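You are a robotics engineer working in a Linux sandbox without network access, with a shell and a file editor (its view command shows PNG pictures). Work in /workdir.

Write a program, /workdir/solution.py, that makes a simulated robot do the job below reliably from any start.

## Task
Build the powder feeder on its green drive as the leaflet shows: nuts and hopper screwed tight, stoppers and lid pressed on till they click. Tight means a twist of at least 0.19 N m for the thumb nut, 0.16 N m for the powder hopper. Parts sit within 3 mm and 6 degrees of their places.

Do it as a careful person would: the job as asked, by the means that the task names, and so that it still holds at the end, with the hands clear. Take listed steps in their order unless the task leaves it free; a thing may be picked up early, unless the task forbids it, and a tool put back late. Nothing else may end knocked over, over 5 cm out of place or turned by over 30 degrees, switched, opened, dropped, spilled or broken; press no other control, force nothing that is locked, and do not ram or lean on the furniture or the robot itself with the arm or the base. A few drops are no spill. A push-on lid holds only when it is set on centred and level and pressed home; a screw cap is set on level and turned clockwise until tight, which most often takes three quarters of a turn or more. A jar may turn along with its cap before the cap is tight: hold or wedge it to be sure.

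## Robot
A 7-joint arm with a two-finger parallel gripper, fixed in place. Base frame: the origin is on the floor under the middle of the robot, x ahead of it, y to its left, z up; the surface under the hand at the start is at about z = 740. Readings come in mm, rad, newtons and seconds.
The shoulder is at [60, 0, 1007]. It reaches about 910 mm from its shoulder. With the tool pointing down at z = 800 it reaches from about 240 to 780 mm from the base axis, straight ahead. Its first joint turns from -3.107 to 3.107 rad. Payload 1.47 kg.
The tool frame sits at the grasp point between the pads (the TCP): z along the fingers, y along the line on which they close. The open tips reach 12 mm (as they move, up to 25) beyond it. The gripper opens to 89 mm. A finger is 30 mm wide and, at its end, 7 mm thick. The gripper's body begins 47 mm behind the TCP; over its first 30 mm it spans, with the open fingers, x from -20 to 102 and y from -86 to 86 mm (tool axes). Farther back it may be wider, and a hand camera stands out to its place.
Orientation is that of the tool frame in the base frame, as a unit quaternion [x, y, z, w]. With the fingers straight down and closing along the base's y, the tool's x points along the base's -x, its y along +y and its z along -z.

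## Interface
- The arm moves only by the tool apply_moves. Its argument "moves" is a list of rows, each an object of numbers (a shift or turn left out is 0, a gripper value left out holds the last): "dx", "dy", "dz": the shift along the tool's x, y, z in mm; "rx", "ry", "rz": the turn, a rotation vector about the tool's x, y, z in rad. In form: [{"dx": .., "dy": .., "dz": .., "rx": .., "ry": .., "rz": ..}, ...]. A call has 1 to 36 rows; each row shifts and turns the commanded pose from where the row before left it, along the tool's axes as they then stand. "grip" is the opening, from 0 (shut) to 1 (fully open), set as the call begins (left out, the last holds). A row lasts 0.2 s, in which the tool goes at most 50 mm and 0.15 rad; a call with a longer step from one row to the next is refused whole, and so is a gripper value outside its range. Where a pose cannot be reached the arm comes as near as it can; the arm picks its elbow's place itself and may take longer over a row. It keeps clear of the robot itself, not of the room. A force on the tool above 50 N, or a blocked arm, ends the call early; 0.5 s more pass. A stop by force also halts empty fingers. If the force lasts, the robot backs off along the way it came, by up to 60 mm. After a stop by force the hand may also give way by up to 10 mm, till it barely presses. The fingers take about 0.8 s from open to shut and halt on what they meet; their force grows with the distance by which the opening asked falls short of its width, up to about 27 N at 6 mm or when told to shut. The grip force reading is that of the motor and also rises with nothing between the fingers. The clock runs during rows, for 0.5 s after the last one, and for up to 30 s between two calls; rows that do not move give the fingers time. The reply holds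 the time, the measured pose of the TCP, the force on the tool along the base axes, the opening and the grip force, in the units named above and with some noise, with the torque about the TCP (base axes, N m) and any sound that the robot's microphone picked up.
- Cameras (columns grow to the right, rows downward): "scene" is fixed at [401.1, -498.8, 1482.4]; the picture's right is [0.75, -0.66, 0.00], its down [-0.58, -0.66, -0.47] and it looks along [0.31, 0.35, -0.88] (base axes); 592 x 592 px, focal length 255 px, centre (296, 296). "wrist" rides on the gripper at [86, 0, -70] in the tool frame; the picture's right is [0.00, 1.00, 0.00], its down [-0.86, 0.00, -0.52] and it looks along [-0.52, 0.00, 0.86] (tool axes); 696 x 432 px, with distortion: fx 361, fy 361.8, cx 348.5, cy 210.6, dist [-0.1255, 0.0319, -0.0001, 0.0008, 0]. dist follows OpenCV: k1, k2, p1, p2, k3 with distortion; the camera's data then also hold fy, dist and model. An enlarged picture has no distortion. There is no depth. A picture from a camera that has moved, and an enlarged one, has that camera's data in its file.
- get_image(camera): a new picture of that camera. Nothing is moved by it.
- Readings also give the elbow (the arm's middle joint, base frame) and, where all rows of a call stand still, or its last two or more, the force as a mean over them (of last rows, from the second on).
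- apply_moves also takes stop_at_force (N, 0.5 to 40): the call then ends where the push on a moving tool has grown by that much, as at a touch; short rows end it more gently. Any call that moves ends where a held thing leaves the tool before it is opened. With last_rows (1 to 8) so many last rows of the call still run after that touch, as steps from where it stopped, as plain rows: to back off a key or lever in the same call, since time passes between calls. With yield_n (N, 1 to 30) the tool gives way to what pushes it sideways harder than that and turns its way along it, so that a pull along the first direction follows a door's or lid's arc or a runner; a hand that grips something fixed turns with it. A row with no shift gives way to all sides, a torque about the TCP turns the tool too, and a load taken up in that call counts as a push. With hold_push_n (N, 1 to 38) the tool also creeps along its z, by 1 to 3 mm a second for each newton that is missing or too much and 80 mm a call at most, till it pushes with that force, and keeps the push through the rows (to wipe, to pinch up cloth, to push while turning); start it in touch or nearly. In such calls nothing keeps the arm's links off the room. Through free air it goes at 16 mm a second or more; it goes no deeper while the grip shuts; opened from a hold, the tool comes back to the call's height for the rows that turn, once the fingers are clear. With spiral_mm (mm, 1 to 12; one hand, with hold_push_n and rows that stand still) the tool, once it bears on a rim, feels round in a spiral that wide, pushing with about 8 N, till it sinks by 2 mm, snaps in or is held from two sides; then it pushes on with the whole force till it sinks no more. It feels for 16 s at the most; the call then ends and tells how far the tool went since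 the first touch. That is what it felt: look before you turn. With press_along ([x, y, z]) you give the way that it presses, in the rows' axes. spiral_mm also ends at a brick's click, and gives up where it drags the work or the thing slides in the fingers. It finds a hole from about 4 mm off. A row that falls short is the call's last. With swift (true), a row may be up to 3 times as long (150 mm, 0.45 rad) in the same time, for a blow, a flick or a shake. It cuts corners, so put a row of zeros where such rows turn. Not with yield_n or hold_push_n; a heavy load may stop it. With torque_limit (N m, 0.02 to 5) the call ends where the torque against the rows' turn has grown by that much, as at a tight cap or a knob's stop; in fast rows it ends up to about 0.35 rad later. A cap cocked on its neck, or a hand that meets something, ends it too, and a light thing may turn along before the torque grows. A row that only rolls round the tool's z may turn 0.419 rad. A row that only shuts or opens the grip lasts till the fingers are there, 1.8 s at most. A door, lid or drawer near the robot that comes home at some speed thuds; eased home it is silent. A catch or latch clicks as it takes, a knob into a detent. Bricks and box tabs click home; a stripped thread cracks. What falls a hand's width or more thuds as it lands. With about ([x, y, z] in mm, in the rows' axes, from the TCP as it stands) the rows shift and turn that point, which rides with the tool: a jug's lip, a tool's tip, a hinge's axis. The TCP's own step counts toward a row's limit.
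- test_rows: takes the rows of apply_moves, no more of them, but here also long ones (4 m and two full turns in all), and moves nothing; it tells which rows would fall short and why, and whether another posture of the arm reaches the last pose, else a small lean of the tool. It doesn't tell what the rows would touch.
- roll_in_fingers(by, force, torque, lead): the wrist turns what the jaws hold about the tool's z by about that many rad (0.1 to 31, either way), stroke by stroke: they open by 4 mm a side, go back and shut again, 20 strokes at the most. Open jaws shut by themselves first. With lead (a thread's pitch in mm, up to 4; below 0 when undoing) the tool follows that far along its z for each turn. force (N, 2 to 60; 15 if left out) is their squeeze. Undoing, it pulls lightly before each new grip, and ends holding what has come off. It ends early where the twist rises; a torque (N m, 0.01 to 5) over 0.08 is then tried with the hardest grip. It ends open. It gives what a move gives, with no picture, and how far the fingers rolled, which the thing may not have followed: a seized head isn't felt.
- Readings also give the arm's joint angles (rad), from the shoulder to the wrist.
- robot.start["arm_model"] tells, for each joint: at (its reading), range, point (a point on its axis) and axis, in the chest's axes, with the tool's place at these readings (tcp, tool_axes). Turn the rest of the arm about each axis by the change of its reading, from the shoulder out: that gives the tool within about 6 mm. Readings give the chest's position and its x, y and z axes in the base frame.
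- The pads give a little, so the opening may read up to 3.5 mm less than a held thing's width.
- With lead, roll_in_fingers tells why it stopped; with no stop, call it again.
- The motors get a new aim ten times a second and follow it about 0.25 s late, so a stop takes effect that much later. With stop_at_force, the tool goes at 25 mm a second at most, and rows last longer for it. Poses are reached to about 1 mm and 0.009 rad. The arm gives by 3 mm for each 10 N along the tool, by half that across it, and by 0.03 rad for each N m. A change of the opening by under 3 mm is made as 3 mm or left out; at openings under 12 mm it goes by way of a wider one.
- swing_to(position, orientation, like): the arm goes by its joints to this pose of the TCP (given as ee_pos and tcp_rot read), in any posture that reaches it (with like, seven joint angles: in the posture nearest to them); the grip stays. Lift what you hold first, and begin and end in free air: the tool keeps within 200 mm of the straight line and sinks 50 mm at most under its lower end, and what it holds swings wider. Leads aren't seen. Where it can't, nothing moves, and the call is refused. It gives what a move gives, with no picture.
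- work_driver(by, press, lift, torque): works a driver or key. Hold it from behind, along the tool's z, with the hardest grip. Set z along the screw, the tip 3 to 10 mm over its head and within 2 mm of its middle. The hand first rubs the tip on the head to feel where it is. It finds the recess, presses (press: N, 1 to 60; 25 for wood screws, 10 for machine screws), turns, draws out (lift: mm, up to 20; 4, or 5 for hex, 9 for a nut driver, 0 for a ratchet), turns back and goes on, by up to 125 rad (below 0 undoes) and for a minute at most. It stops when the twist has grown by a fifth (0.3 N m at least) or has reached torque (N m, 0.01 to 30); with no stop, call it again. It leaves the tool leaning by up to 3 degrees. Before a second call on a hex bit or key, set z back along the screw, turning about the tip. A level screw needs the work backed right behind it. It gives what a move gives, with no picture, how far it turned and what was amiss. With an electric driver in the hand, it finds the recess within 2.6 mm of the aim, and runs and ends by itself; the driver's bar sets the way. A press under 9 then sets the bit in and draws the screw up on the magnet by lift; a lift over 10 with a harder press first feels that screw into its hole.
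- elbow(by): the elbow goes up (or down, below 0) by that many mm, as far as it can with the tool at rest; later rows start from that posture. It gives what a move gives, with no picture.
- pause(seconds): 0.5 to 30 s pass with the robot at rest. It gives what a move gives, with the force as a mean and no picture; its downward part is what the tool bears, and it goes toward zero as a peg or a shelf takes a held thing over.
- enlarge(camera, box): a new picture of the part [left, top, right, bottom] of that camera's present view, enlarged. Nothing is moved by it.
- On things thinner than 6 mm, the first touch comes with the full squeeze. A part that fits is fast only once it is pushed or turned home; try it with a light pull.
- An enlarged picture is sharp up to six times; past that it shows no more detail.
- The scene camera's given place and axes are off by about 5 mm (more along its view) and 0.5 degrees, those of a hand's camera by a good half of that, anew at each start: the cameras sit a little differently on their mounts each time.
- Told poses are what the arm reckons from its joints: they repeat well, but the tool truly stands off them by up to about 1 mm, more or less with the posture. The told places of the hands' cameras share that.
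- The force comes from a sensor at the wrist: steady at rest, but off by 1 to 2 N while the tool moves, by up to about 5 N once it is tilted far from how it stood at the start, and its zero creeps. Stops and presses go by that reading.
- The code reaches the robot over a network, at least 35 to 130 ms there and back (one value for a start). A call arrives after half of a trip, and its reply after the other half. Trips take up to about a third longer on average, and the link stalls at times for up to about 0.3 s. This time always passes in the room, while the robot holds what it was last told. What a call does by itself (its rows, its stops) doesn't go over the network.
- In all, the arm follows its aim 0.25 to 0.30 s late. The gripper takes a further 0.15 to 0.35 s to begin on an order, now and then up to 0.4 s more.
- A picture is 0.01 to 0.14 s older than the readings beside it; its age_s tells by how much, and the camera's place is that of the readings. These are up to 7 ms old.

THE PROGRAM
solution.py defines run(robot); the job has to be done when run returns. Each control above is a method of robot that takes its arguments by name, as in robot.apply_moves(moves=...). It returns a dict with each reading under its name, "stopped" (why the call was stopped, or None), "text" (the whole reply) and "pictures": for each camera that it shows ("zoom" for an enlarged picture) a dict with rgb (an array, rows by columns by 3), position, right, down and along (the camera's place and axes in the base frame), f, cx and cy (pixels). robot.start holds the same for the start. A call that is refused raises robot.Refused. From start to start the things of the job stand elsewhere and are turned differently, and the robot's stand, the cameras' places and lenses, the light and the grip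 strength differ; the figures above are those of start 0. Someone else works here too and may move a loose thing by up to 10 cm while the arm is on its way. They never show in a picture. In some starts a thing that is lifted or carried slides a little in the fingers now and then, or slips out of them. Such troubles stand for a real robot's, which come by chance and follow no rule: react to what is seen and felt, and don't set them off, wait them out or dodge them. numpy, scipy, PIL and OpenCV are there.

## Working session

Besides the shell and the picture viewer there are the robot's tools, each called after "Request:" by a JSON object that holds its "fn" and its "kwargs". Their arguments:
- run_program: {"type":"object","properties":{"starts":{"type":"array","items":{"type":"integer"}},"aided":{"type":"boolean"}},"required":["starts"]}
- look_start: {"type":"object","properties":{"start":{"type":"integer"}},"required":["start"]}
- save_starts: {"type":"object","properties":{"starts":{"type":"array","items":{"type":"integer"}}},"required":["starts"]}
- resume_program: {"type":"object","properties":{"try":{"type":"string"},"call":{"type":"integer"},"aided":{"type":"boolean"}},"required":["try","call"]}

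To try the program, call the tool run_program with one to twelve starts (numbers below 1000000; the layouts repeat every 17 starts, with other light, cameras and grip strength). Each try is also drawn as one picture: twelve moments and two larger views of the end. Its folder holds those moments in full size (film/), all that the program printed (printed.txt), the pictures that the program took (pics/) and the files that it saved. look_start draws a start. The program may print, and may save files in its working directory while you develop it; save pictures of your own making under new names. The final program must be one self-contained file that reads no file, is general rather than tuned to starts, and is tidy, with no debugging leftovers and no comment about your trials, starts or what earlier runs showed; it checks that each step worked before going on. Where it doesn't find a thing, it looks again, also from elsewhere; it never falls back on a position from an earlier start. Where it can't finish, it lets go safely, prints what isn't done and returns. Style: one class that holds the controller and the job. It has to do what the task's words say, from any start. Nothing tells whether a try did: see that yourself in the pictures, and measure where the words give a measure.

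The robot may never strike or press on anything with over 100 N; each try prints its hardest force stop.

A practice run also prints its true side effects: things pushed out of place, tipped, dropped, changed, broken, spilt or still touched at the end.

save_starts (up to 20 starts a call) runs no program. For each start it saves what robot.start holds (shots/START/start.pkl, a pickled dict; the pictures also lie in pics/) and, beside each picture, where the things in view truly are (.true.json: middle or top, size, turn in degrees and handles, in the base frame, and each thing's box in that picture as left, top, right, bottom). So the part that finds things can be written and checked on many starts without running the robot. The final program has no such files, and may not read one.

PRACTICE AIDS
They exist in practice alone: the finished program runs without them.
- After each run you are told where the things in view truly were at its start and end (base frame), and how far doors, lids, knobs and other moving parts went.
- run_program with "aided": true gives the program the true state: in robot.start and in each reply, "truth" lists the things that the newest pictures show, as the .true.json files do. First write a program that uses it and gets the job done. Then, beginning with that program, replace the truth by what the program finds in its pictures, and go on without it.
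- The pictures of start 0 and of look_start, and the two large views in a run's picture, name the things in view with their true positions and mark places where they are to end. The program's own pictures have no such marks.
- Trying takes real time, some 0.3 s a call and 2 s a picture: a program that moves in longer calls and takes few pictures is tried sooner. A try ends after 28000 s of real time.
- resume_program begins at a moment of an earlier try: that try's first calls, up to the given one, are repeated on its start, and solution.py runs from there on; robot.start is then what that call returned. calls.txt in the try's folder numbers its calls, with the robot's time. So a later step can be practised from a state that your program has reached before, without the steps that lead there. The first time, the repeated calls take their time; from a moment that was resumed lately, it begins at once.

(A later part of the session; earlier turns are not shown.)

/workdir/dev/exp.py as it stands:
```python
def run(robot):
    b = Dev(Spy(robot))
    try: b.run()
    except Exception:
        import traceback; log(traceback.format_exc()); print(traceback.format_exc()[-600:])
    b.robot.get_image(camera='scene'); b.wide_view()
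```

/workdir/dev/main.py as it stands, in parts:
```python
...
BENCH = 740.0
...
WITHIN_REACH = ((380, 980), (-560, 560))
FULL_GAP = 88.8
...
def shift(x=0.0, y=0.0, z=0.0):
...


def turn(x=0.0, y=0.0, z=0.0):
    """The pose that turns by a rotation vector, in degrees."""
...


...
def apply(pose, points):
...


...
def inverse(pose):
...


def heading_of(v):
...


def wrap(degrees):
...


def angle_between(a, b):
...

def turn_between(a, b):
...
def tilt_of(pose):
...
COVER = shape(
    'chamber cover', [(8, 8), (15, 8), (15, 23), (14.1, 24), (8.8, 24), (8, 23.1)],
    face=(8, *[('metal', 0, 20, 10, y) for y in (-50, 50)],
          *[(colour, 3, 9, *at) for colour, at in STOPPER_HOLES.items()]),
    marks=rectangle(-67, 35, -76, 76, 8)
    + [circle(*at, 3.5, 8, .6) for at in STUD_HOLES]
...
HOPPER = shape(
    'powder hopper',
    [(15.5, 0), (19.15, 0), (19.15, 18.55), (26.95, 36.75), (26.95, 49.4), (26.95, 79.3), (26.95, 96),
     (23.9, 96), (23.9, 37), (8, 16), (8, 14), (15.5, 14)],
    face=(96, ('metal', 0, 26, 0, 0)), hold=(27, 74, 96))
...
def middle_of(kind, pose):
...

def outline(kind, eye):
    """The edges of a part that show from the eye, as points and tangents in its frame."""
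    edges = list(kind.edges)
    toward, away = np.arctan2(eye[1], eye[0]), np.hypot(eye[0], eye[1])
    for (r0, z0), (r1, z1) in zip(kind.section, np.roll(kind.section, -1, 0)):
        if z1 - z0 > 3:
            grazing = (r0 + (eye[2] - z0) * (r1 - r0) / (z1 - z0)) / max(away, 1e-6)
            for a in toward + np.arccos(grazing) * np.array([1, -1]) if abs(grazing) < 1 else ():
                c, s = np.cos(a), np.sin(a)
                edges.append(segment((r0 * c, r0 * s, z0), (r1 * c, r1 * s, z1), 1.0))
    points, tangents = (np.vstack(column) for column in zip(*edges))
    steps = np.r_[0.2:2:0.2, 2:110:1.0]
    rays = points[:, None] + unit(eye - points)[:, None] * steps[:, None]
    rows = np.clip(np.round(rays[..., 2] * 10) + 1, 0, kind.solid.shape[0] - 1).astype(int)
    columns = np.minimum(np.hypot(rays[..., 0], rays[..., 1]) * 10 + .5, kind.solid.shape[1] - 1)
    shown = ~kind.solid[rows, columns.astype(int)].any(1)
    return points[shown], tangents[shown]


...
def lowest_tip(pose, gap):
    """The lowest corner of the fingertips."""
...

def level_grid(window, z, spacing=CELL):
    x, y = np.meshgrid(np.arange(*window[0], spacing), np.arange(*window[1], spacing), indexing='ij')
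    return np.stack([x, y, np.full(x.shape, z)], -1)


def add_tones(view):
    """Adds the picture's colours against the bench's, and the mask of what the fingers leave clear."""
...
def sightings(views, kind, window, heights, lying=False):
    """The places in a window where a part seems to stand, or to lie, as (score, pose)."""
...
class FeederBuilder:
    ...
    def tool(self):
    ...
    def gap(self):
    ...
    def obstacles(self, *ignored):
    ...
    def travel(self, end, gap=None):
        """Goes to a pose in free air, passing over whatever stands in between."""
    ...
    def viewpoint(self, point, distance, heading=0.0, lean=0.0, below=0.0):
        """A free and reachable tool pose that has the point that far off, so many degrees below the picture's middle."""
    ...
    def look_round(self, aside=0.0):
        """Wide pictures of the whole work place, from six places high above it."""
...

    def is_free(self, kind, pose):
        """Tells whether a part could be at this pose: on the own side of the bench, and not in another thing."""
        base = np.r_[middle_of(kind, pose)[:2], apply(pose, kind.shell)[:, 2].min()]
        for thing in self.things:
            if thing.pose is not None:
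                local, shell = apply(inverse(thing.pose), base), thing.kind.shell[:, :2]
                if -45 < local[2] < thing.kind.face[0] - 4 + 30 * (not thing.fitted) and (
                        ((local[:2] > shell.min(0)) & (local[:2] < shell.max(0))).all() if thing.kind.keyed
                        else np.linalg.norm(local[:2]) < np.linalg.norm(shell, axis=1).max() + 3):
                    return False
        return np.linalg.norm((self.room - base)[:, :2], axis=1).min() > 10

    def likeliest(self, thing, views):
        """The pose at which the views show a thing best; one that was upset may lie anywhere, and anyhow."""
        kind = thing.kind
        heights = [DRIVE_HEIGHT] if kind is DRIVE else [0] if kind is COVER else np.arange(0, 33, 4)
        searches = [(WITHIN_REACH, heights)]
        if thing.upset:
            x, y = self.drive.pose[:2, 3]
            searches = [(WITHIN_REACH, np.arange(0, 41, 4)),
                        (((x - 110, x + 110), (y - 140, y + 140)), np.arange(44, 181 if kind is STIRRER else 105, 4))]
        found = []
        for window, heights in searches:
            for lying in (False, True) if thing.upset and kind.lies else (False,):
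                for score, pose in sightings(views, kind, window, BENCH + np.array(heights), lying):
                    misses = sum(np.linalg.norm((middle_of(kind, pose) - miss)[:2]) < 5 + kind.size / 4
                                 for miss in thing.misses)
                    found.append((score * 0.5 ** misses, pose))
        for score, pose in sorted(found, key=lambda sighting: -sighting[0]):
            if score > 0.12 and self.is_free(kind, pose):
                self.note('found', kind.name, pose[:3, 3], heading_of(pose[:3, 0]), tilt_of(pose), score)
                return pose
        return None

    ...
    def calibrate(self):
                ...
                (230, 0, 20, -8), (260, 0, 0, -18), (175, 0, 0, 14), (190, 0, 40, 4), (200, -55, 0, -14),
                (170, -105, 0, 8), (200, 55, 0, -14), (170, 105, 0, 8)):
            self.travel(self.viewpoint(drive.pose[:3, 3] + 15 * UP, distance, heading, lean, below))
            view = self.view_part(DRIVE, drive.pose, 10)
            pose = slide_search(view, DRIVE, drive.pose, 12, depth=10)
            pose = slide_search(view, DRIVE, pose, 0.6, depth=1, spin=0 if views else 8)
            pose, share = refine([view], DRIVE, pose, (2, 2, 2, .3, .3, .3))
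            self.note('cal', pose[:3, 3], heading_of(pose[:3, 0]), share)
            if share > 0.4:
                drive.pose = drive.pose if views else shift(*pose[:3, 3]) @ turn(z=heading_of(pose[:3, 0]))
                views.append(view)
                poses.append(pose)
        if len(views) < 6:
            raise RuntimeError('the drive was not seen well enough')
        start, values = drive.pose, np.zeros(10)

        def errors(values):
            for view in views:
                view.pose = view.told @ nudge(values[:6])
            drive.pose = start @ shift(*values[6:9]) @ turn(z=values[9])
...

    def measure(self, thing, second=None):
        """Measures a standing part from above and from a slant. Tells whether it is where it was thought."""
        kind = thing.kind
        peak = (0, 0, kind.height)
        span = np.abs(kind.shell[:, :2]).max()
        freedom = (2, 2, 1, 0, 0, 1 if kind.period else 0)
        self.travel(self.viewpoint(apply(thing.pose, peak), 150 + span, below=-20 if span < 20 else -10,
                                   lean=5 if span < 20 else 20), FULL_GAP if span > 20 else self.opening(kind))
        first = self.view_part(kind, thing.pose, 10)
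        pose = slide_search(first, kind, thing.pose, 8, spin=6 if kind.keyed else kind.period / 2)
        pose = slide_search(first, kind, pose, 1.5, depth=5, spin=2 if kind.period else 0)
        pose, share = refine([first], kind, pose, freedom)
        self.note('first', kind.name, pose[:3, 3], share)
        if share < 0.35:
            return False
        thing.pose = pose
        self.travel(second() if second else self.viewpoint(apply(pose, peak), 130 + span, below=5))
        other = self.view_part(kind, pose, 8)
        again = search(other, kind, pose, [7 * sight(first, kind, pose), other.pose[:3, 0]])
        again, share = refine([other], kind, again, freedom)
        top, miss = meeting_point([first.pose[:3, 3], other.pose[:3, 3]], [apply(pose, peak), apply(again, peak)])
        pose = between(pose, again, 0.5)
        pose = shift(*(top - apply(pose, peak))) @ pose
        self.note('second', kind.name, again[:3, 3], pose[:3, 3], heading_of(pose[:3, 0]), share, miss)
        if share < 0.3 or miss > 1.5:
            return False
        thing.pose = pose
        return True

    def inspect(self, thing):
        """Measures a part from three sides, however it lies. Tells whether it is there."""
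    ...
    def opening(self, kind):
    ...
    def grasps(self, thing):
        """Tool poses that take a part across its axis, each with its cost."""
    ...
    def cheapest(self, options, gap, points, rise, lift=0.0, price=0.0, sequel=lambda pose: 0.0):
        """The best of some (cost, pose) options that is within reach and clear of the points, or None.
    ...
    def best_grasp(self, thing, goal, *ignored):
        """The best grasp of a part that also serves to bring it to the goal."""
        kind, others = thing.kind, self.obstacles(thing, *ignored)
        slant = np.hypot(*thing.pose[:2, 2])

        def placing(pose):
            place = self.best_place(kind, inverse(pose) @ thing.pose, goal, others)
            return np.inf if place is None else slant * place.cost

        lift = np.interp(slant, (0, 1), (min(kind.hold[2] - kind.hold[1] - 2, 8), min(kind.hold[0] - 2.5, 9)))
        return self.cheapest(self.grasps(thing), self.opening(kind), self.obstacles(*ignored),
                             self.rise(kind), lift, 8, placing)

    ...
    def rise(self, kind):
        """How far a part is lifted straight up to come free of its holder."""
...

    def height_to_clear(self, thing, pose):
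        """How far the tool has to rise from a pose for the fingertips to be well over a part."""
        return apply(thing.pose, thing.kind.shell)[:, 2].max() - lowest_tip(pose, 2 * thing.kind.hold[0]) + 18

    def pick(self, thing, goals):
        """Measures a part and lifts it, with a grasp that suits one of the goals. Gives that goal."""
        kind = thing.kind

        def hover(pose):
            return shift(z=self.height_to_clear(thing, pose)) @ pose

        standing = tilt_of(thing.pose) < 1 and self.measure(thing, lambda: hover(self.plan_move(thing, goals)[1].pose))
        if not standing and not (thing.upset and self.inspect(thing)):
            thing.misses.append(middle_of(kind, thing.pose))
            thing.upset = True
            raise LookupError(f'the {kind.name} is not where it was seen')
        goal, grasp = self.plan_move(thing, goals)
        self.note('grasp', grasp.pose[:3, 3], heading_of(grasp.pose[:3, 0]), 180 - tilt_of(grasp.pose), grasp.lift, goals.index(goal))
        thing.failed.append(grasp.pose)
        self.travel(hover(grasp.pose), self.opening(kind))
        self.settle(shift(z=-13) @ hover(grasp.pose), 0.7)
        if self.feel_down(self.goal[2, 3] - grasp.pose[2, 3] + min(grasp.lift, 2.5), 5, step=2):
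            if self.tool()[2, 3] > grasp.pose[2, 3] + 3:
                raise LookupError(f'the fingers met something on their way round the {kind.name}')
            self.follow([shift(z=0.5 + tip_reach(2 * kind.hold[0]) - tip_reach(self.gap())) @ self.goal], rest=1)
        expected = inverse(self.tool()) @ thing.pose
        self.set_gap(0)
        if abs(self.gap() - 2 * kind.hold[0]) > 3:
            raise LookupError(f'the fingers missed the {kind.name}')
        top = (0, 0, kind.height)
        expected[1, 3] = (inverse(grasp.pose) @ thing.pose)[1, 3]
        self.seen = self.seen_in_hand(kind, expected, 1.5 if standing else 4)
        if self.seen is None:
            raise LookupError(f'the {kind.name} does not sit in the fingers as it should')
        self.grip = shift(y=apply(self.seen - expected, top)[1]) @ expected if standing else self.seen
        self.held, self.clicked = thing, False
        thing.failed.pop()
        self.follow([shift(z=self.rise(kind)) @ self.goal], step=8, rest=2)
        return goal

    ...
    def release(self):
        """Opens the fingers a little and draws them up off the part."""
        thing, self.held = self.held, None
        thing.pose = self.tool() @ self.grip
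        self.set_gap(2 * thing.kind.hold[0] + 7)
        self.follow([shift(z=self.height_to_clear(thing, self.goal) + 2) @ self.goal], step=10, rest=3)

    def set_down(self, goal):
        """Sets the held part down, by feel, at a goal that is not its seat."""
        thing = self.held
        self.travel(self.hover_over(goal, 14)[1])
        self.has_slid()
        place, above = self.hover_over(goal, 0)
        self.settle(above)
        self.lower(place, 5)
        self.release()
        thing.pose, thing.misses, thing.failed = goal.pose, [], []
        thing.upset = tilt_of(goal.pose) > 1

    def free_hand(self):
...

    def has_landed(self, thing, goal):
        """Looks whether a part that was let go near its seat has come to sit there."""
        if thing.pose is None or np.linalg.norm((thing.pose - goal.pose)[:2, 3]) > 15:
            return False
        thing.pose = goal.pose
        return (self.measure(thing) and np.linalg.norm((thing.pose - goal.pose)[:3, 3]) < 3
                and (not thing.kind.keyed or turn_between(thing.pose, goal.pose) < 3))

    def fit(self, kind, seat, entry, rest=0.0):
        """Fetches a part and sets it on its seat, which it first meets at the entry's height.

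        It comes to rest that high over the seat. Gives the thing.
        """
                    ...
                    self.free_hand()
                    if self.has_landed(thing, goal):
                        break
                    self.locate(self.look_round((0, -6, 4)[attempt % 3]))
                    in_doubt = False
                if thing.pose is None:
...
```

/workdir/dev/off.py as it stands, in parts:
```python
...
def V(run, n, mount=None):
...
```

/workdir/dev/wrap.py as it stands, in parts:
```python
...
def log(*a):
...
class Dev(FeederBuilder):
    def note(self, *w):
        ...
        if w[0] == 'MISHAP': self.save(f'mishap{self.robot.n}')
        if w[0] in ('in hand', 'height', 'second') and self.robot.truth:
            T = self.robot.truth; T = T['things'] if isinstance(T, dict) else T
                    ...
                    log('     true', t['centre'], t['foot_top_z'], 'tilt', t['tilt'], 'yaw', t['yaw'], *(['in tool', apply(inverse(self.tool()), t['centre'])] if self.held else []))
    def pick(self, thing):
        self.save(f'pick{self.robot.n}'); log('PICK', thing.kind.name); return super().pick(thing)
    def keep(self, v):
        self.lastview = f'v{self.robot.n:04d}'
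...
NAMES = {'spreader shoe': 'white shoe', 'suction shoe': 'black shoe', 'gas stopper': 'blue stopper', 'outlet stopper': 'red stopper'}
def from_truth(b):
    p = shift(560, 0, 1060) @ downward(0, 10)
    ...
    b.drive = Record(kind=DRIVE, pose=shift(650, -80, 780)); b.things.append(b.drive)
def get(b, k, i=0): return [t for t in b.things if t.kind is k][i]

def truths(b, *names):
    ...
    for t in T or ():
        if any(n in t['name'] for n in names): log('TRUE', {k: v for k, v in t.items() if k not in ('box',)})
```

```bash
cd /workdir && cat > dev/ed.py <<'E'
class Ed:
    def __init__(s, path='/workdir/dev/main.py'): s.path=path; s.s=open(path).read()
    def rep(s,a,b,n=1):
        assert s.s.count(a)==n, (s.s.count(a), a)
        s.s=s.s.replace(a,b)
    def between(s,a,b,new):
        assert s.s.count(a)==1, (s.s.count(a), a)
        i=s.s.index(a); j=s.s.index(b,i); s.s=s.s[:i]+new+s.s[j:]
    def save(s): compile(s.s,s.path,'exec'); open(s.path,'w').write(s.s)
E
cat > /tmp/e.py <<'E'
from ed import Ed
e=Ed(); rep=e.rep; between=e.between
between("    def is_free(self","    def likeliest",'''    def is_free(self, thing, pose):
        """Tells whether a thing could be at this pose: on the own side of the bench, and not within another.

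        One that was upset may lie on or in anything that it cannot be mistaken for.
        """
        base = np.r_[middle_of(thing.kind, pose)[:2], apply(pose, thing.kind.shell)[:, 2].min()]
        for other in self.things:
            if other.pose is not None and (hues(other.kind) & hues(thing.kind) or not thing.upset):
                local, shell = apply(inverse(other.pose), base), other.kind.shell[:, :2]
                if -45 < local[2] < other.kind.face[0] + (-4 if thing.upset else 30) and (
                        ((local[:2] > shell.min(0)) & (local[:2] < shell.max(0))).all() if other.kind.keyed
                        else np.linalg.norm(local[:2]) < np.linalg.norm(shell, axis=1).max() + 3):
                    return False
        return np.linalg.norm((self.room - base)[:, :2], axis=1).min() > 10

''')
rep("self.is_free(kind, pose)","self.is_free(thing, pose)")
rep('''def level_grid(window''','''def hues(kind):
    return {'metal' if colour in ('white', 'black') else colour for colour, *_ in kind.face[1:]}


def level_grid(window''')
rep('''        self.travel(second() if second else self.viewpoint(apply(pose, peak), 130 + span, below=5))
''','''        grasp = goal and self.best_grasp(thing, goal)
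        self.travel(self.hover(thing, grasp.pose) if grasp else self.viewpoint(apply(pose, peak), 130 + span, below=5))
''')
rep('''    def measure(self, thing, second=None):
        """Measures a standing part from above and from a slant. Tells whether it is where it was thought."""''',
'''    def measure(self, thing, goal=None):
        """Measures a standing part from above and from a slant. Tells whether it is where it was thought.

        If it is to go to a goal, the second look is taken from over the grasp.
        """''')
between("    def height_to_clear(self","            thing.misses.append(",'''    def hover(self, thing, pose):
        """The tool pose over the given one at which the fingertips are well above a part."""
        top = apply(thing.pose, thing.kind.shell)[:, 2].max()
        return shift(z=top + 18 - lowest_tip(pose, 2 * thing.kind.hold[0])) @ pose

    def pick(self, thing, goals):
        """Measures a part and lifts it, with a grasp that suits one of the goals. Gives that goal."""
        kind = thing.kind
        inspected = thing.upset and self.inspect(thing)
        standing = tilt_of(thing.pose) < 0.1 and self.measure(thing, goals[0])
        if not (standing or inspected):
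''')
rep("self.travel(hover(grasp.pose), self.opening(kind))","self.travel(self.hover(thing, grasp.pose), self.opening(kind))")
rep("shift(z=-13) @ hover(grasp.pose)","shift(z=-13) @ self.hover(thing, grasp.pose)")
rep("self.follow([shift(z=self.height_to_clear(thing, self.goal) + 2) @ self.goal], step=10, rest=3)","self.follow([self.hover(thing, self.goal)], step=10, rest=3)")
rep('''        if share > 0.4:
            thing.pose = pose
        return share > 0.4
''','''        if share < 0.4:
            return False
        level = shift(*middle_of(kind, pose)) @ turn(z=heading_of(pose[:3, 0])) @ shift(z=-kind.height / 2)
        thing.pose = level if tilt_of(pose) < 2 else pose
        return True
''')
rep("        thing.failed.pop()\n","        thing.misses, thing.failed = [], []\n")
rep('''        thing.pose, thing.misses, thing.failed = goal.pose, [], []
        thing.upset = tilt_of(goal.pose) > 1
''','''        thing.pose, thing.upset = goal.pose, tilt_of(goal.pose) > 1
''')
between("    def has_landed(self","    def fit(self",'''    def shows_near(self, thing, goal):
        """Looks whether a part that has just left the fingers near its seat has stayed there."""
        if thing.pose is None or thing.misses or thing.failed or np.linalg.norm((thing.pose - goal.pose)[:2, 3]) > 15:
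            return False
        thing.pose = goal.pose
        return self.inspect(thing)

''')
rep('''                    if self.has_landed(thing, goal):
                        break
                    self.locate(self.look_round((0, -6, 4)[attempt % 3]))
''','''                    if not self.shows_near(thing, goal):
                        self.locate(self.look_round((0, -6, 4)[attempt % 3]))
                    elif is_seated(kind, thing.pose, goal.pose):
                        break
''')
rep('''def outline(kind, eye):''','''def is_seated(kind, pose, seat):
    turned = turn_between(pose, seat) if kind.keyed else tilt_of(pose)
    return turned < 5 and np.linalg.norm(middle_of(kind, pose) - middle_of(kind, seat)) < 2.5


def outline(kind, eye):''')
rep('''        return self.cheapest(self.grasps(thing), self.opening(kind), self.obstacles(*ignored),
                             self.rise(kind), lift, 8, placing)''','''        options = [(cost, pose) for cost, pose in self.grasps(thing)
                   if abs(angle_between(-pose[:3, 2], thing.pose[:3, 2]) - tilt_of(goal.pose)) < 70]
        return self.cheapest(options, self.opening(kind), self.obstacles(*ignored), self.rise(kind), lift, 8, placing)''')
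e.save()
w=Ed('/workdir/dev/wrap.py')
w.rep("('in hand', 'height', 'second')","('in hand', 'height', 'second', 'inspect')")
w.rep('''    def pick(self, thing):
        self.save(f'pick{self.robot.n}'); log('PICK', thing.kind.name); return super().pick(thing)
''','''    drops = {}; dropping = None
    def pick(self, thing, goals):
        self.save(f'pick{self.robot.n}'); log('PICK', thing.kind.name); return super().pick(thing, goals)
    def timed(name):
        def f(self, *a, **k):
            t0 = time.process_time(); r = getattr(FeederBuilder, name)(self, *a, **k)
            if time.process_time() - t0 > 6: log('  (cpu', name, time.process_time() - t0, ')')
            return r
        return f
    best_grasp = timed('best_grasp'); likeliest = timed('likeliest')
    def locate(self, views):
        log('LOCATE', self.lastview, 'upset', [t.kind.name for t in self.things if t.upset and not t.fitted])
        self.save(f'locate{self.robot.n}'); return super().locate(views)
    def put(self, goal):
        name = self.held.kind.name
        if self.drops.get(name):
            self.dropping = self.drops[name].pop(0)
        return super().put(goal)
    def follow(self, poses, **k):
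        if self.dropping is None: return super().follow(poses, **k)
        share, self.dropping = self.dropping, None
        cut = max(1, min(int(share * len(poses)), len(poses) - 1)); thing = self.held
        k['rest'] = 0; super().follow(poses[:cut], **k)
        self.held = None; log('FORCED DROP', thing.kind.name, share, self.tool()[:3, 3])
        super().follow(poses[cut:cut + 2], step=25, grip=min((self.gap() + 14) / FULL_GAP, 1), rest=2)
        super().follow([shift(z=40) @ self.goal], rest=5); super().follow([], grip=0.0, rest=4); self.goal = shift(z=-40) @ self.goal
        thing.pose, thing.upset = self.goal @ self.grip, True
        truths(self, thing.kind.name.split()[-1]) if self.robot.truth else None
        raise LookupError(f'the {thing.kind.name} slipped out of the fingers')
''')
w.rep("log('TRUE', {k: v for k, v in t.items() if k not in ('box',)})","log('TRUE', t['name'], t['centre'], 'tilt', t['tilt'], 'yaw', t['yaw'])")
w.between("def from_truth(b):","def get(b","")
w.save()
E
dev/py /tmp/e.py && cat > /tmp/a.py <<'E'
from off import *
import time
for r,ns,k,true in (('023_start102',range(346,357,2),HOPPER,(647,-123)),('024_start128',range(98,109,2),COVER,(669,-74))):
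    views=[add_tones(V(r,n)) for n in ns]
    t0=time.time(); f=[]
    for w,h in [(WITHIN_REACH, np.arange(0, 41, 4)),(((540,760),(-220,60)), np.arange(44,105,4))]:
        for lying in (False,True) if k.lies else (False,): f+=sightings(views,k,w,BENCH+h,lying)
    f.sort(key=lambda a:-a[0]); print(time.time()-t0,len(f)); shown=[]
    for s,p in f:
        m=middle_of(k,p)
        if all(np.linalg.norm(m-q)>25 for q in shown): shown.append(m); print(round(s,2),m,round(tilt_of(p)),round(heading_of(p[:3,2 if tilt_of(p)>1 else 0])))
        if len(shown)>5: break
E
dev/py /tmp/a.py
```

```text
11.383403539657593 2240
0.33 [654.   -30.   810.95] 90 0
0.23 [654.   -64.   814.95] 90 0
0.23 [626.   -52.   814.95] 90 90
0.23 [ 674.   -106.    814.95] 90 -90
0.22 [646.   -34.   834.95] 90 0
0.2 [676.   -52.   810.95] 90 90
91.41929602622986 7542
0.49 [678. -90. 820.] 0 -68
0.28 [ 886. -170.  795.] 90 30
0.27 [660. 184. 771.] 90 0
0.26 [606.  82. 771.] 90 -30
0.26 [680. -86. 795.] 90 -90
0.25 [882.  56. 783.] 90 180
```

```bash
cd /workdir && wc -l dev/*.py && cat dev/mk.sh && sed -n 1,420p dev/main.py
```

```text
    91 dev/base.py
    34 dev/det.py
     9 dev/ed.py
     6 dev/exp.py
    31 dev/inhand.py
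    30 dev/kin.py
    11 dev/last.py
  1512 dev/main.py
  1296 dev/main_v1.py
    28 dev/off.py
    50 dev/tune.py
    89 dev/vis.py
    97 dev/wrap.py
  3284 total
#!/bin/bash
cd /workdir; cat dev/main.py dev/wrap.py ${1:-dev/exp.py} > solution.py; python3 -m py_compile solution.py && rm -rf __pycache__
"""Builds the powder feeder on its green drive, in the order of the leaflet.

Lengths are in mm. A pose is a 4 x 4 matrix; a part's frame has its origin in the
middle of its underside and z up along its axis.
"""
from types import SimpleNamespace as Record

import cv2
import numpy as np
from scipy import ndimage
from scipy.optimize import least_squares
from scipy.spatial import KDTree
from scipy.spatial.transform import Rotation

UP = np.array([0.0, 0.0, 1.0])
BENCH = 740.0
LOOKOUT = BENCH + 330
WITHIN_REACH = ((380, 980), (-560, 560))
FULL_GAP = 88.8
FINGER_HALF_WIDTH = 15.5


# ---------------------------------------------------------------- geometry

def unit(v):
    return np.asarray(v, float) / (np.linalg.norm(v, axis=-1, keepdims=True) + 1e-12)


def shift(x=0.0, y=0.0, z=0.0):
    pose = np.eye(4)
    pose[:3, 3] = x, y, z
    return pose


def turn(x=0.0, y=0.0, z=0.0):
    """The pose that turns by a rotation vector, in degrees."""
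    pose = np.eye(4)
    pose[:3, :3] = Rotation.from_rotvec([x, y, z], degrees=True).as_matrix()
    return pose


def nudge(six):
    return shift(*six[:3]) @ turn(*six[3:])


def apply(pose, points):
    return np.asarray(points, float) @ pose[:3, :3].T + pose[:3, 3]


def apply_each(poses, points):
    return points @ poses[:, :3, :3].transpose(0, 2, 1) + poses[:, None, :3, 3]


def inverse(pose):
    return np.linalg.inv(pose)


def heading_of(v):
    return np.degrees(np.arctan2(v[1], v[0]))


def wrap(degrees):
    return (degrees + 180) % 360 - 180


def angle_between(a, b):
    return np.degrees(np.arccos(np.clip(unit(a) @ unit(b), -1, 1)))


def turn_between(a, b):
    return np.degrees(Rotation.from_matrix(a[:3, :3].T @ b[:3, :3]).magnitude())


def tilt_of(pose):
    return angle_between(pose[:3, 2], UP)


def downward(heading, lean=0.0):
    """Fingers down with the camera toward the heading, the tips leaning that way too."""
    return turn(z=heading) @ turn(y=-lean) @ turn(x=180)


def between(a, b, share):
    spin = Rotation.from_matrix(a[:3, :3].T @ b[:3, :3]).as_rotvec(degrees=True)
    pose = a @ turn(*(spin * share))
    pose[:3, 3] += share * (b[:3, 3] - a[:3, 3])
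    return pose


def circle(x, y, radius, z, spacing=1.2):
    """Points and tangents of a level circle."""
    count = int(np.clip(2 * np.pi * radius / spacing, 16, 120))
    a = (np.arange(count) + 0.5) * 2 * np.pi / count
    c, s = np.cos(a), np.sin(a)
    return np.c_[x + radius * c, y + radius * s, np.full(count, z)], np.c_[-s, c, 0 * a]


def segment(a, b, spacing=1.5):
    """Points and tangents of a straight edge."""
    a, b = np.array(a, float), np.array(b, float)
    count = int(np.clip(np.linalg.norm(b - a) / spacing, 2, 40))
    share = (np.arange(count)[:, None] + 0.5) / count
    return a + share * (b - a), np.tile(unit(b - a), (count, 1))


def rectangle(x0, x1, y0, y1, z, spacing=1.5):
    corners = [(x0, y0, z), (x1, y0, z), (x1, y1, z), (x0, y1, z)]
    return [segment(corners[i - 1], corners[i], spacing) for i in range(4)]


def plate(x0, x1, y0, y1, z):
    return [segment((x, y0, z), (x, y1, z), 4) for x in np.linspace(x0, x1, (x1 - x0) // 4)]


# ---------------------------------------------------------------- the parts

def shape(name, section, face, hold=None, marks=(), bulk=(), period=0, reversible=False):
    """A turned part.

    section: the (radius, height) corners of its cross-section.
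    face: the height of its telling level face, then its coloured rings (colour, radii, x, y).
    hold: radius, lowest fingertip height and top of the band that the pads take.
    marks: further edges that show on it; bulk: further edges that stand in the way.
    period: the turn about its axis after which it looks the same again; 0 if it is round.
    reversible: whether it is the same either way up.
    """
    section = np.array(section, float)
    solid = np.zeros((int(section[:, 1].max() * 10) + 3, int(section[:, 0].max() * 10) + 3), np.uint8)
    cv2.fillPoly(solid, [np.round(section * 10).astype(np.int32) + (0, 1)], 1)
    solid = ndimage.binary_erosion(solid, np.ones((3, 3)), border_value=1)
    shell = [edge[0] for edge in bulk]
    for a, b in zip(section, np.roll(section, -1, 0)):
        for radius, z in np.linspace(a, b, int(np.linalg.norm(b - a) / 10) + 1, endpoint=False):
            shell.append(circle(0, 0, radius, z, 6)[0])
    shell, (radius, height) = np.vstack(shell), section.max(0)
    return Record(name=name, face=face, section=section, solid=solid, hold=hold, period=period,
                  keyed=period >= 180, reversible=reversible, radius=radius, height=height,
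                  edges=[circle(0, 0, r, z) for r, z in section if r > 0] + list(marks), shell=shell,
                  size=2 * np.linalg.norm(shell - height / 2 * UP, axis=1).max(),
                  stands=section[section[:, 1] < 1.5, 0].max(initial=0) > height / 6, lies=height > radius)


def washer_section(bore, radius):
    return [(bore, .5), (bore + .5, 0), (radius - .4, 0), (radius, .4),
            (radius, 3.6), (radius - .4, 4), (bore + .5, 4), (bore, 3.5)]


def fin_edges():
    for angle in range(0, 360, 60):
        for y in (-1.55, 1.55):
            yield segment(*apply(turn(z=angle), [(5, y, 56.6), (21.4, y, 56.6)]), 2.5)


DRIVE_HEIGHT = 40.0
TRAY_HEIGHT, PEG_HEIGHT = 22.0, 8.0
PLATTER_TOP = 4.0
STUD_Y, STUD_TOP = 61.0, 54.0
COVER_THICKNESS = 8.0
NECK_X = 16.0
NUT_TORQUE, HOPPER_TORQUE = 0.19, 0.16
SHOE_HOLES = {'black': (-42, -17), 'white': (-42, 17)}
STOPPER_HOLES = {'red': (-53, -58), 'blue': (-53, 58)}
STUD_HOLES = [(-NECK_X, STUD_Y), (-NECK_X, -STUD_Y)]

DRIVE = shape(
    'drive', [(0, .5), (41, .5), (41, 1.8), (39.5, 4), (5, 4), (5, 22.1), (3.8, 23.6), (0, 23.6)],
    face=(2, ('metal', 8, 37, 0, 0), *[('green', 0, 12, x, y) for x in (-38, 38) for y in (-63, 63)]),
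    marks=[circle(0, y, r, z, .4) for y in (STUD_Y, -STUD_Y) for r, z in ((2, STUD_TOP), (3, 52.5))],
    bulk=plate(-56, 56, -81, 81, 0)
    + [segment((0, y, 0), (0, y, STUD_TOP + 3), 4) for y in (STUD_Y, -STUD_Y)], period=180)
THRUST_WASHER = shape('white thrust washer', washer_section(5.3, 15.95),
                      face=(4, ('white', 7, 14, 0, 0)), hold=(16, -4, 4), reversible=True)
BRASS_WASHER = shape('brass washer', washer_section(3.4, 9),
                     face=(4, ('brass', 4, 8, 0, 0)), hold=(9, -4, 4), reversible=True)
DISC = shape(
    'metering disc',
    [(5.35, 0), (37.3, 0), (37.3, 3.8), (36.5, 4.6), (9.6, 5.2), (9.6, 14.25), (9, 14.85), (5.35, 14.85)],
    face=(4, ('brass', 14, 34, 0, 0)), hold=(9.6, 6, 15.4))
RING = shape('chamber ring', [(41.6, .5), (49, .5), (49, 25.6), (42.5, 26), (41.7, 24.6)],
             face=(26, ('blue', 43, 48, 0, 0)), hold=(4.7, 15.5, 26), reversible=True)
COVER = shape(
    'chamber cover', [(8, 8), (15, 8), (15, 23), (14.1, 24), (8.8, 24), (8, 23.1)],
    face=(8, *[('metal', 0, 20, 10, y) for y in (-50, 50)],
          *[(colour, 3, 9, *at) for colour, at in STOPPER_HOLES.items()]),
    marks=rectangle(-67, 35, -76, 76, 8)
    + [circle(*at, 3.5, 8, .6) for at in STUD_HOLES]
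    + [circle(*at, r, 8) for at in SHOE_HOLES.values() for r in (6.5, 12)]
    + [circle(*at, r, 8) for at in STOPPER_HOLES.values() for r in (3.5, 9)],
    bulk=plate(-67, 35, -76, 76, 8) + rectangle(-67, 35, -76, 76, 0, 6),
    hold=(15, 10, 24), period=360)
NUT = shape(
    'thumb nut',
    [(3.35, 0), (6.75, 0), (6.75, 7.45), (12.4, 7.45), (12.4, 16.6), (12, 17), (4.15, 17), (3.35, 16.2)],
    face=(17, ('metal', 5, 11, 0, 0)), hold=(12.5, 9.5, 17))
SHOES = {colour: shape(
    f'{colour} shoe', [(0, 0), (4.6, 0), (5.9, 1.3), (5.9, 19.6), (9, 19.6), (9, 34.4), (8.4, 35), (0, 35)],
    face=(35, (colour, 0, 7, 0, 0)), hold=(9, 24, 35)) for colour in SHOE_HOLES}
STOPPERS = {colour: shape(
    f'{colour} stopper',
    [(0, 0), (1, 0), (2.9, 2), (2.9, 8.5), (4.5, 8.5), (4.5, 14.3), (6.9, 14.3), (6.9, 27.5), (6.4, 28), (0, 28)],
    face=(28, (colour, 0, 5, 0, 0)), hold=(7, 16, 28)) for colour in STOPPER_HOLES}
HOPPER = shape(
    'powder hopper',
    [(15.5, 0), (19.15, 0), (19.15, 18.55), (26.95, 36.75), (26.95, 49.4), (26.95, 79.3), (26.95, 96),
     (23.9, 96), (23.9, 37), (8, 16), (8, 14), (15.5, 14)],
    face=(96, ('metal', 0, 26, 0, 0)), hold=(27, 74, 96))
STIRRER = shape(
    'stirrer',
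    [(0, 57), (2.9, 57), (2.9, 78.2), (5.9, 78.2), (5.9, 101.5), (5.4, 102), (0, 102)],
    face=(102, ('red', 0, 5, 0, 0)), marks=fin_edges(),
    bulk=[circle(0, 0, r, z, 6) for r, z in ((3, 0), (7, 6), (3, 20), (22, 34), (22, 45), (22, 57))],
    hold=(6, 86, 102), period=60)
LID = shape(
    'hopper lid', [(0, 1), (29.8, 1), (29.8, 13.2), (28.8, 14.2), (12, 14.2), (12, 33), (11, 34), (0, 34)],
    face=(14, ('black', 0, 27, 0, 0)), hold=(12, 18, 34))


# The plainest things come first: what stands where they do cannot be another part.
KIT = [DRIVE, COVER, RING, DISC, HOPPER, LID, STIRRER, THRUST_WASHER, SHOES['white'], *STOPPERS.values(),
       BRASS_WASHER, BRASS_WASHER, NUT, NUT, SHOES['black']]


def middle_of(kind, pose):
    return apply(pose, (0, 0, kind.height / 2))


def on_its_side(kind, spot, heading):
    """The pose of a part that lies over a spot, with its top toward the heading."""
    return shift(*(spot + kind.radius * UP)) @ turn(z=heading) @ turn(y=90) @ shift(z=-kind.height / 2)


def is_seated(kind, pose, seat):
    turned = turn_between(pose, seat) if kind.keyed else tilt_of(pose)
    return turned < 5 and np.linalg.norm(middle_of(kind, pose) - middle_of(kind, seat)) < 2.5


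def outline(kind, eye):
    """The edges of a part that show from the eye, as points and tangents in its frame."""
    edges = list(kind.edges)
    toward, away = np.arctan2(eye[1], eye[0]), np.hypot(eye[0], eye[1])
    for (r0, z0), (r1, z1) in zip(kind.section, np.roll(kind.section, -1, 0)):
        if z1 - z0 > 3:
            grazing = (r0 + (eye[2] - z0) * (r1 - r0) / (z1 - z0)) / max(away, 1e-6)
            for a in toward + np.arccos(grazing) * np.array([1, -1]) if abs(grazing) < 1 else ():
                c, s = np.cos(a), np.sin(a)
                edges.append(segment((r0 * c, r0 * s, z0), (r1 * c, r1 * s, z1), 1.0))
    points, tangents = (np.vstack(column) for column in zip(*edges))
    steps = np.r_[0.2:2:0.2, 2:110:1.0]
    rays = points[:, None] + unit(eye - points)[:, None] * steps[:, None]
    rows = np.clip(np.round(rays[..., 2] * 10) + 1, 0, kind.solid.shape[0] - 1).astype(int)
    columns = np.minimum(np.hypot(rays[..., 0], rays[..., 1]) * 10 + .5, kind.solid.shape[1] - 1)
    shown = ~kind.solid[rows, columns.astype(int)].any(1)
    return points[shown], tangents[shown]


# ---------------------------------------------------------------- the hand

def tip_reach(gap):
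    """How far the fingertips stand beyond the TCP."""
    return np.interp(gap, [0, 8, 26, 36, 53, 74, 88.8], [23.9, 24.4, 24.5, 23.8, 21.8, 17, 11.9])


def hand_boxes(gap):
    """The fingers and the gripper's body as boxes (low corner, high corner) in the tool frame."""
    g, tip = gap / 2, tip_reach(gap)
    finger = np.array([
        [(-16, g, tip - 42), (16, g + 8, tip + .3)],
        [(-10, g, tip - 42), (10, g + 14, tip - 9)],
        [(-15, g - 2, tip - 70), (15, g + 22, tip - 38)],
        [(-9, g + 10, tip - 95), (9, 57 + .35 * gap, tip - 52)]])
    other = np.sort(finger * (1, -1, 1), axis=1)
    body = np.array([
        [(-26, -53, -150), (26, 53, -47)], [(-38, -50, -285), (38, 50, -95)],
        [(-58, -16, -122), (-30, 16, -84)], [(35, -6, -132), (80, 6, -88)],
        [(74, -15, -103), (111, 15, -65)]])
    return np.concatenate([finger, other, body])


def lowest_tip(pose, gap):
    """The lowest corner of the fingertips."""
    corners = apply(pose, [(x, y, tip_reach(gap)) for x in (-FINGER_HALF_WIDTH, FINGER_HALF_WIDTH)
                           for y in (-gap / 2 - 7, gap / 2 + 7)])
    return corners[:, 2].min()


def behind_fingers(view, points):
    """Which points the fingers hide from the hand camera."""
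    to_tool = inverse(view.tool)
    eye = apply(to_tool, view.pose[:3, 3])
    rays = (apply(to_tool, points) - eye)[..., None, None, :]
    share = (hand_boxes(view.gap - 1.6)[:8] - eye) / np.where(np.abs(rays) < 1e-6, 1e-6, rays)
    enter, leave = share.min(-2).max(-1), share.max(-2).min(-1)
    return ((enter < leave) & (enter < 1) & (leave > 0)).any(-1)


# ---------------------------------------------------------------- pictures

def camera_pose(picture):
    pose = shift(*picture['position'])
    axes = np.array([picture['right'], picture['down'], picture['along']], float).T
    pose[:3, :3] = Rotation.from_matrix(axes).as_matrix()
    return pose


def project(view, points):
    local = (np.asarray(points, float) - view.pose[:3, 3]) @ view.pose[:3, :3]
    depth = np.maximum(local[..., 2], 1)
    x, y = local[..., 0] / depth, local[..., 1] / depth
    if view.dist is not None:
        k1, k2, p1, p2 = view.dist[:4]
        r2 = x * x + y * y
        gain = 1 + k1 * r2 + k2 * r2 * r2
        x, y = (x * gain + 2 * p1 * x * y + p2 * (r2 + 2 * x * x),
                y * gain + p1 * (r2 + 2 * y * y) + 2 * p2 * x * y)
    return np.stack([view.cx + view.fx * x, view.cy + view.fy * y], -1)


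def in_picture(view, pixels, margin=0):
    size = np.array(view.rgb.shape[1::-1])
    return ((pixels >= margin) & (pixels <= size - 1 - margin)).all(-1)


def sample(image, pixels):
    flat = pixels.reshape(-1, 2).astype(np.float32)
    padded = np.vstack([flat, np.zeros((-len(flat) % 1024, 2), np.float32)]).reshape(-1, 1024, 2)
    values = cv2.remap(image, padded, None, cv2.INTER_LINEAR, borderValue=0)
    return values.reshape(-1, *image.shape[2:])[:len(flat)].reshape(pixels.shape[:-1] + image.shape[2:])


def edge_strength(view, pixels, normals, blur):
    """How much more the picture changes along the normals than across them, against its grain."""
    if blur not in view.slopes:
        image = np.sqrt(view.rgb.astype(np.float32) + 6)
        slopes = [ndimage.gaussian_filter(image, (blur, blur, 0), order=order)
                  for order in ((0, 1, 0), (1, 0, 0))]
        grain = 2.5 * np.median(np.abs(slopes[0][::3, ::3])) + 0.03 / blur
        view.slopes[blur] = np.concatenate(slopes, -1) / grain
    slopes = view.slopes[blur]
    gx, gy = sample(slopes[..., :3].copy(), pixels), sample(slopes[..., 3:].copy(), pixels)
    nx, ny = normals[..., :1], normals[..., 1:]
    along = np.sqrt(((gx * nx + gy * ny) ** 2).mean(-1))
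    across = np.sqrt(((gx * ny - gy * nx) ** 2).mean(-1))
    return np.maximum(along - across, 0)


def shown_edges(view, kind, pose):
    """A part's visible edge points, with their pixels and their normals in the picture."""
    points, tangents = outline(kind, apply(inverse(pose), view.pose[:3, 3]))
    pixels = project(view, apply(pose, points))
    along = unit(project(view, apply(pose, points + 0.1 * tangents)) - pixels)
    keep = in_picture(view, pixels, 4) & ~behind_fingers(view, apply(pose, points))
    return points[keep], pixels[keep], along[keep][:, ::-1] * (1, -1)


def pixel_size(view, point):
    return (np.asarray(point) - view.pose[:3, 3]) @ view.pose[:3, 2] / view.fx


def edge_scores(view, points, normals, trials, blur):
    """How well the picture bears out a part's edge points at each of the trial poses."""
    stride = len(points) // 250 + 1
    scores = []
    for batch in np.array_split(trials, len(trials) // 1500 + 1):
        pixels = project(view, apply_each(batch, points[::stride]))
        strength = edge_strength(view, pixels, normals[::stride], blur)
        scores.append((strength / (strength + 3)).mean(1))
    return np.concatenate(scores)


def search(view, kind, pose, shifts=(), turns=()):
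    """Searches, coarse to fine, up to the given shifts and turns about the part's top, either way."""
    ranges = np.array([(*v, 0, 0, 0) for v in shifts] + [(0, 0, 0, *v) for v in turns], float)
    while True:
        points, pixels, normals = shown_edges(view, kind, pose)
        if len(points) < 20:
            return pose
        probes = project(view, apply_each(moved(kind, pose, ranges / 50), points))
        spans = 50 * np.percentile(np.abs(((probes - pixels) * normals).sum(-1)), 90, axis=1) + 1e-6
        step = 1.0
        while np.prod(2 * np.round(spans / step) + 1) > 4000:
            step *= 1.15
        amounts = np.stack(np.meshgrid(*(steps_within(1, step / span) for span in spans)), -1)
        trials = moved(kind, pose, amounts.reshape(-1, len(spans)) @ ranges)
        blur = float(np.clip(2 ** np.round(np.log2(step * .75)), 1, 8))
        pose = trials[edge_scores(view, points, normals, trials, blur).argmax()]
        if step == 1:
            return pose
        ranges = ranges * np.minimum(1.6 * step / spans, 1)[:, None]


def moved(kind, pose, changes):
    """The poses that a part has after these shifts and turns about its top."""
    top = apply(pose, (0, 0, kind.height))
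    spins = Rotation.from_rotvec(changes[:, 3:], degrees=True).as_matrix()
    poses = np.tile(np.eye(4), (len(changes), 1, 1))
    poses[:, :3, :3] = spins @ pose[:3, :3]
    poses[:, :3, 3] = top + changes[:, :3] + spins @ (pose[:3, 3] - top)
    return poses


def steps_within(limit, step):
    count = int(limit / step + 0.5)
    return np.arange(-count, count + 1) * step


def sight(view, kind, pose):
    """The direction in which the camera sees a part's top."""
    return unit(apply(pose, (0, 0, kind.height)) - view.pose[:3, 3])


def slide_search(view, kind, pose, radius, depth=0.0, spin=0.0):
    return search(view, kind, pose, [(radius, 0, 0), (0, radius, 0), depth * sight(view, kind, pose)], [spin * UP])


def match_edges(view, kind, pose, reach):
    """Pairs each visible edge point with the nearest edge in the picture."""
    points, pixels, normals = shown_edges(view, kind, pose)
    if len(points) < 20:
        return Record(view=view, points=points[:0], pixels=pixels[:0], normals=normals[:0], count=20)
    offsets = np.arange(-reach, reach + 0.01, 0.25)
```

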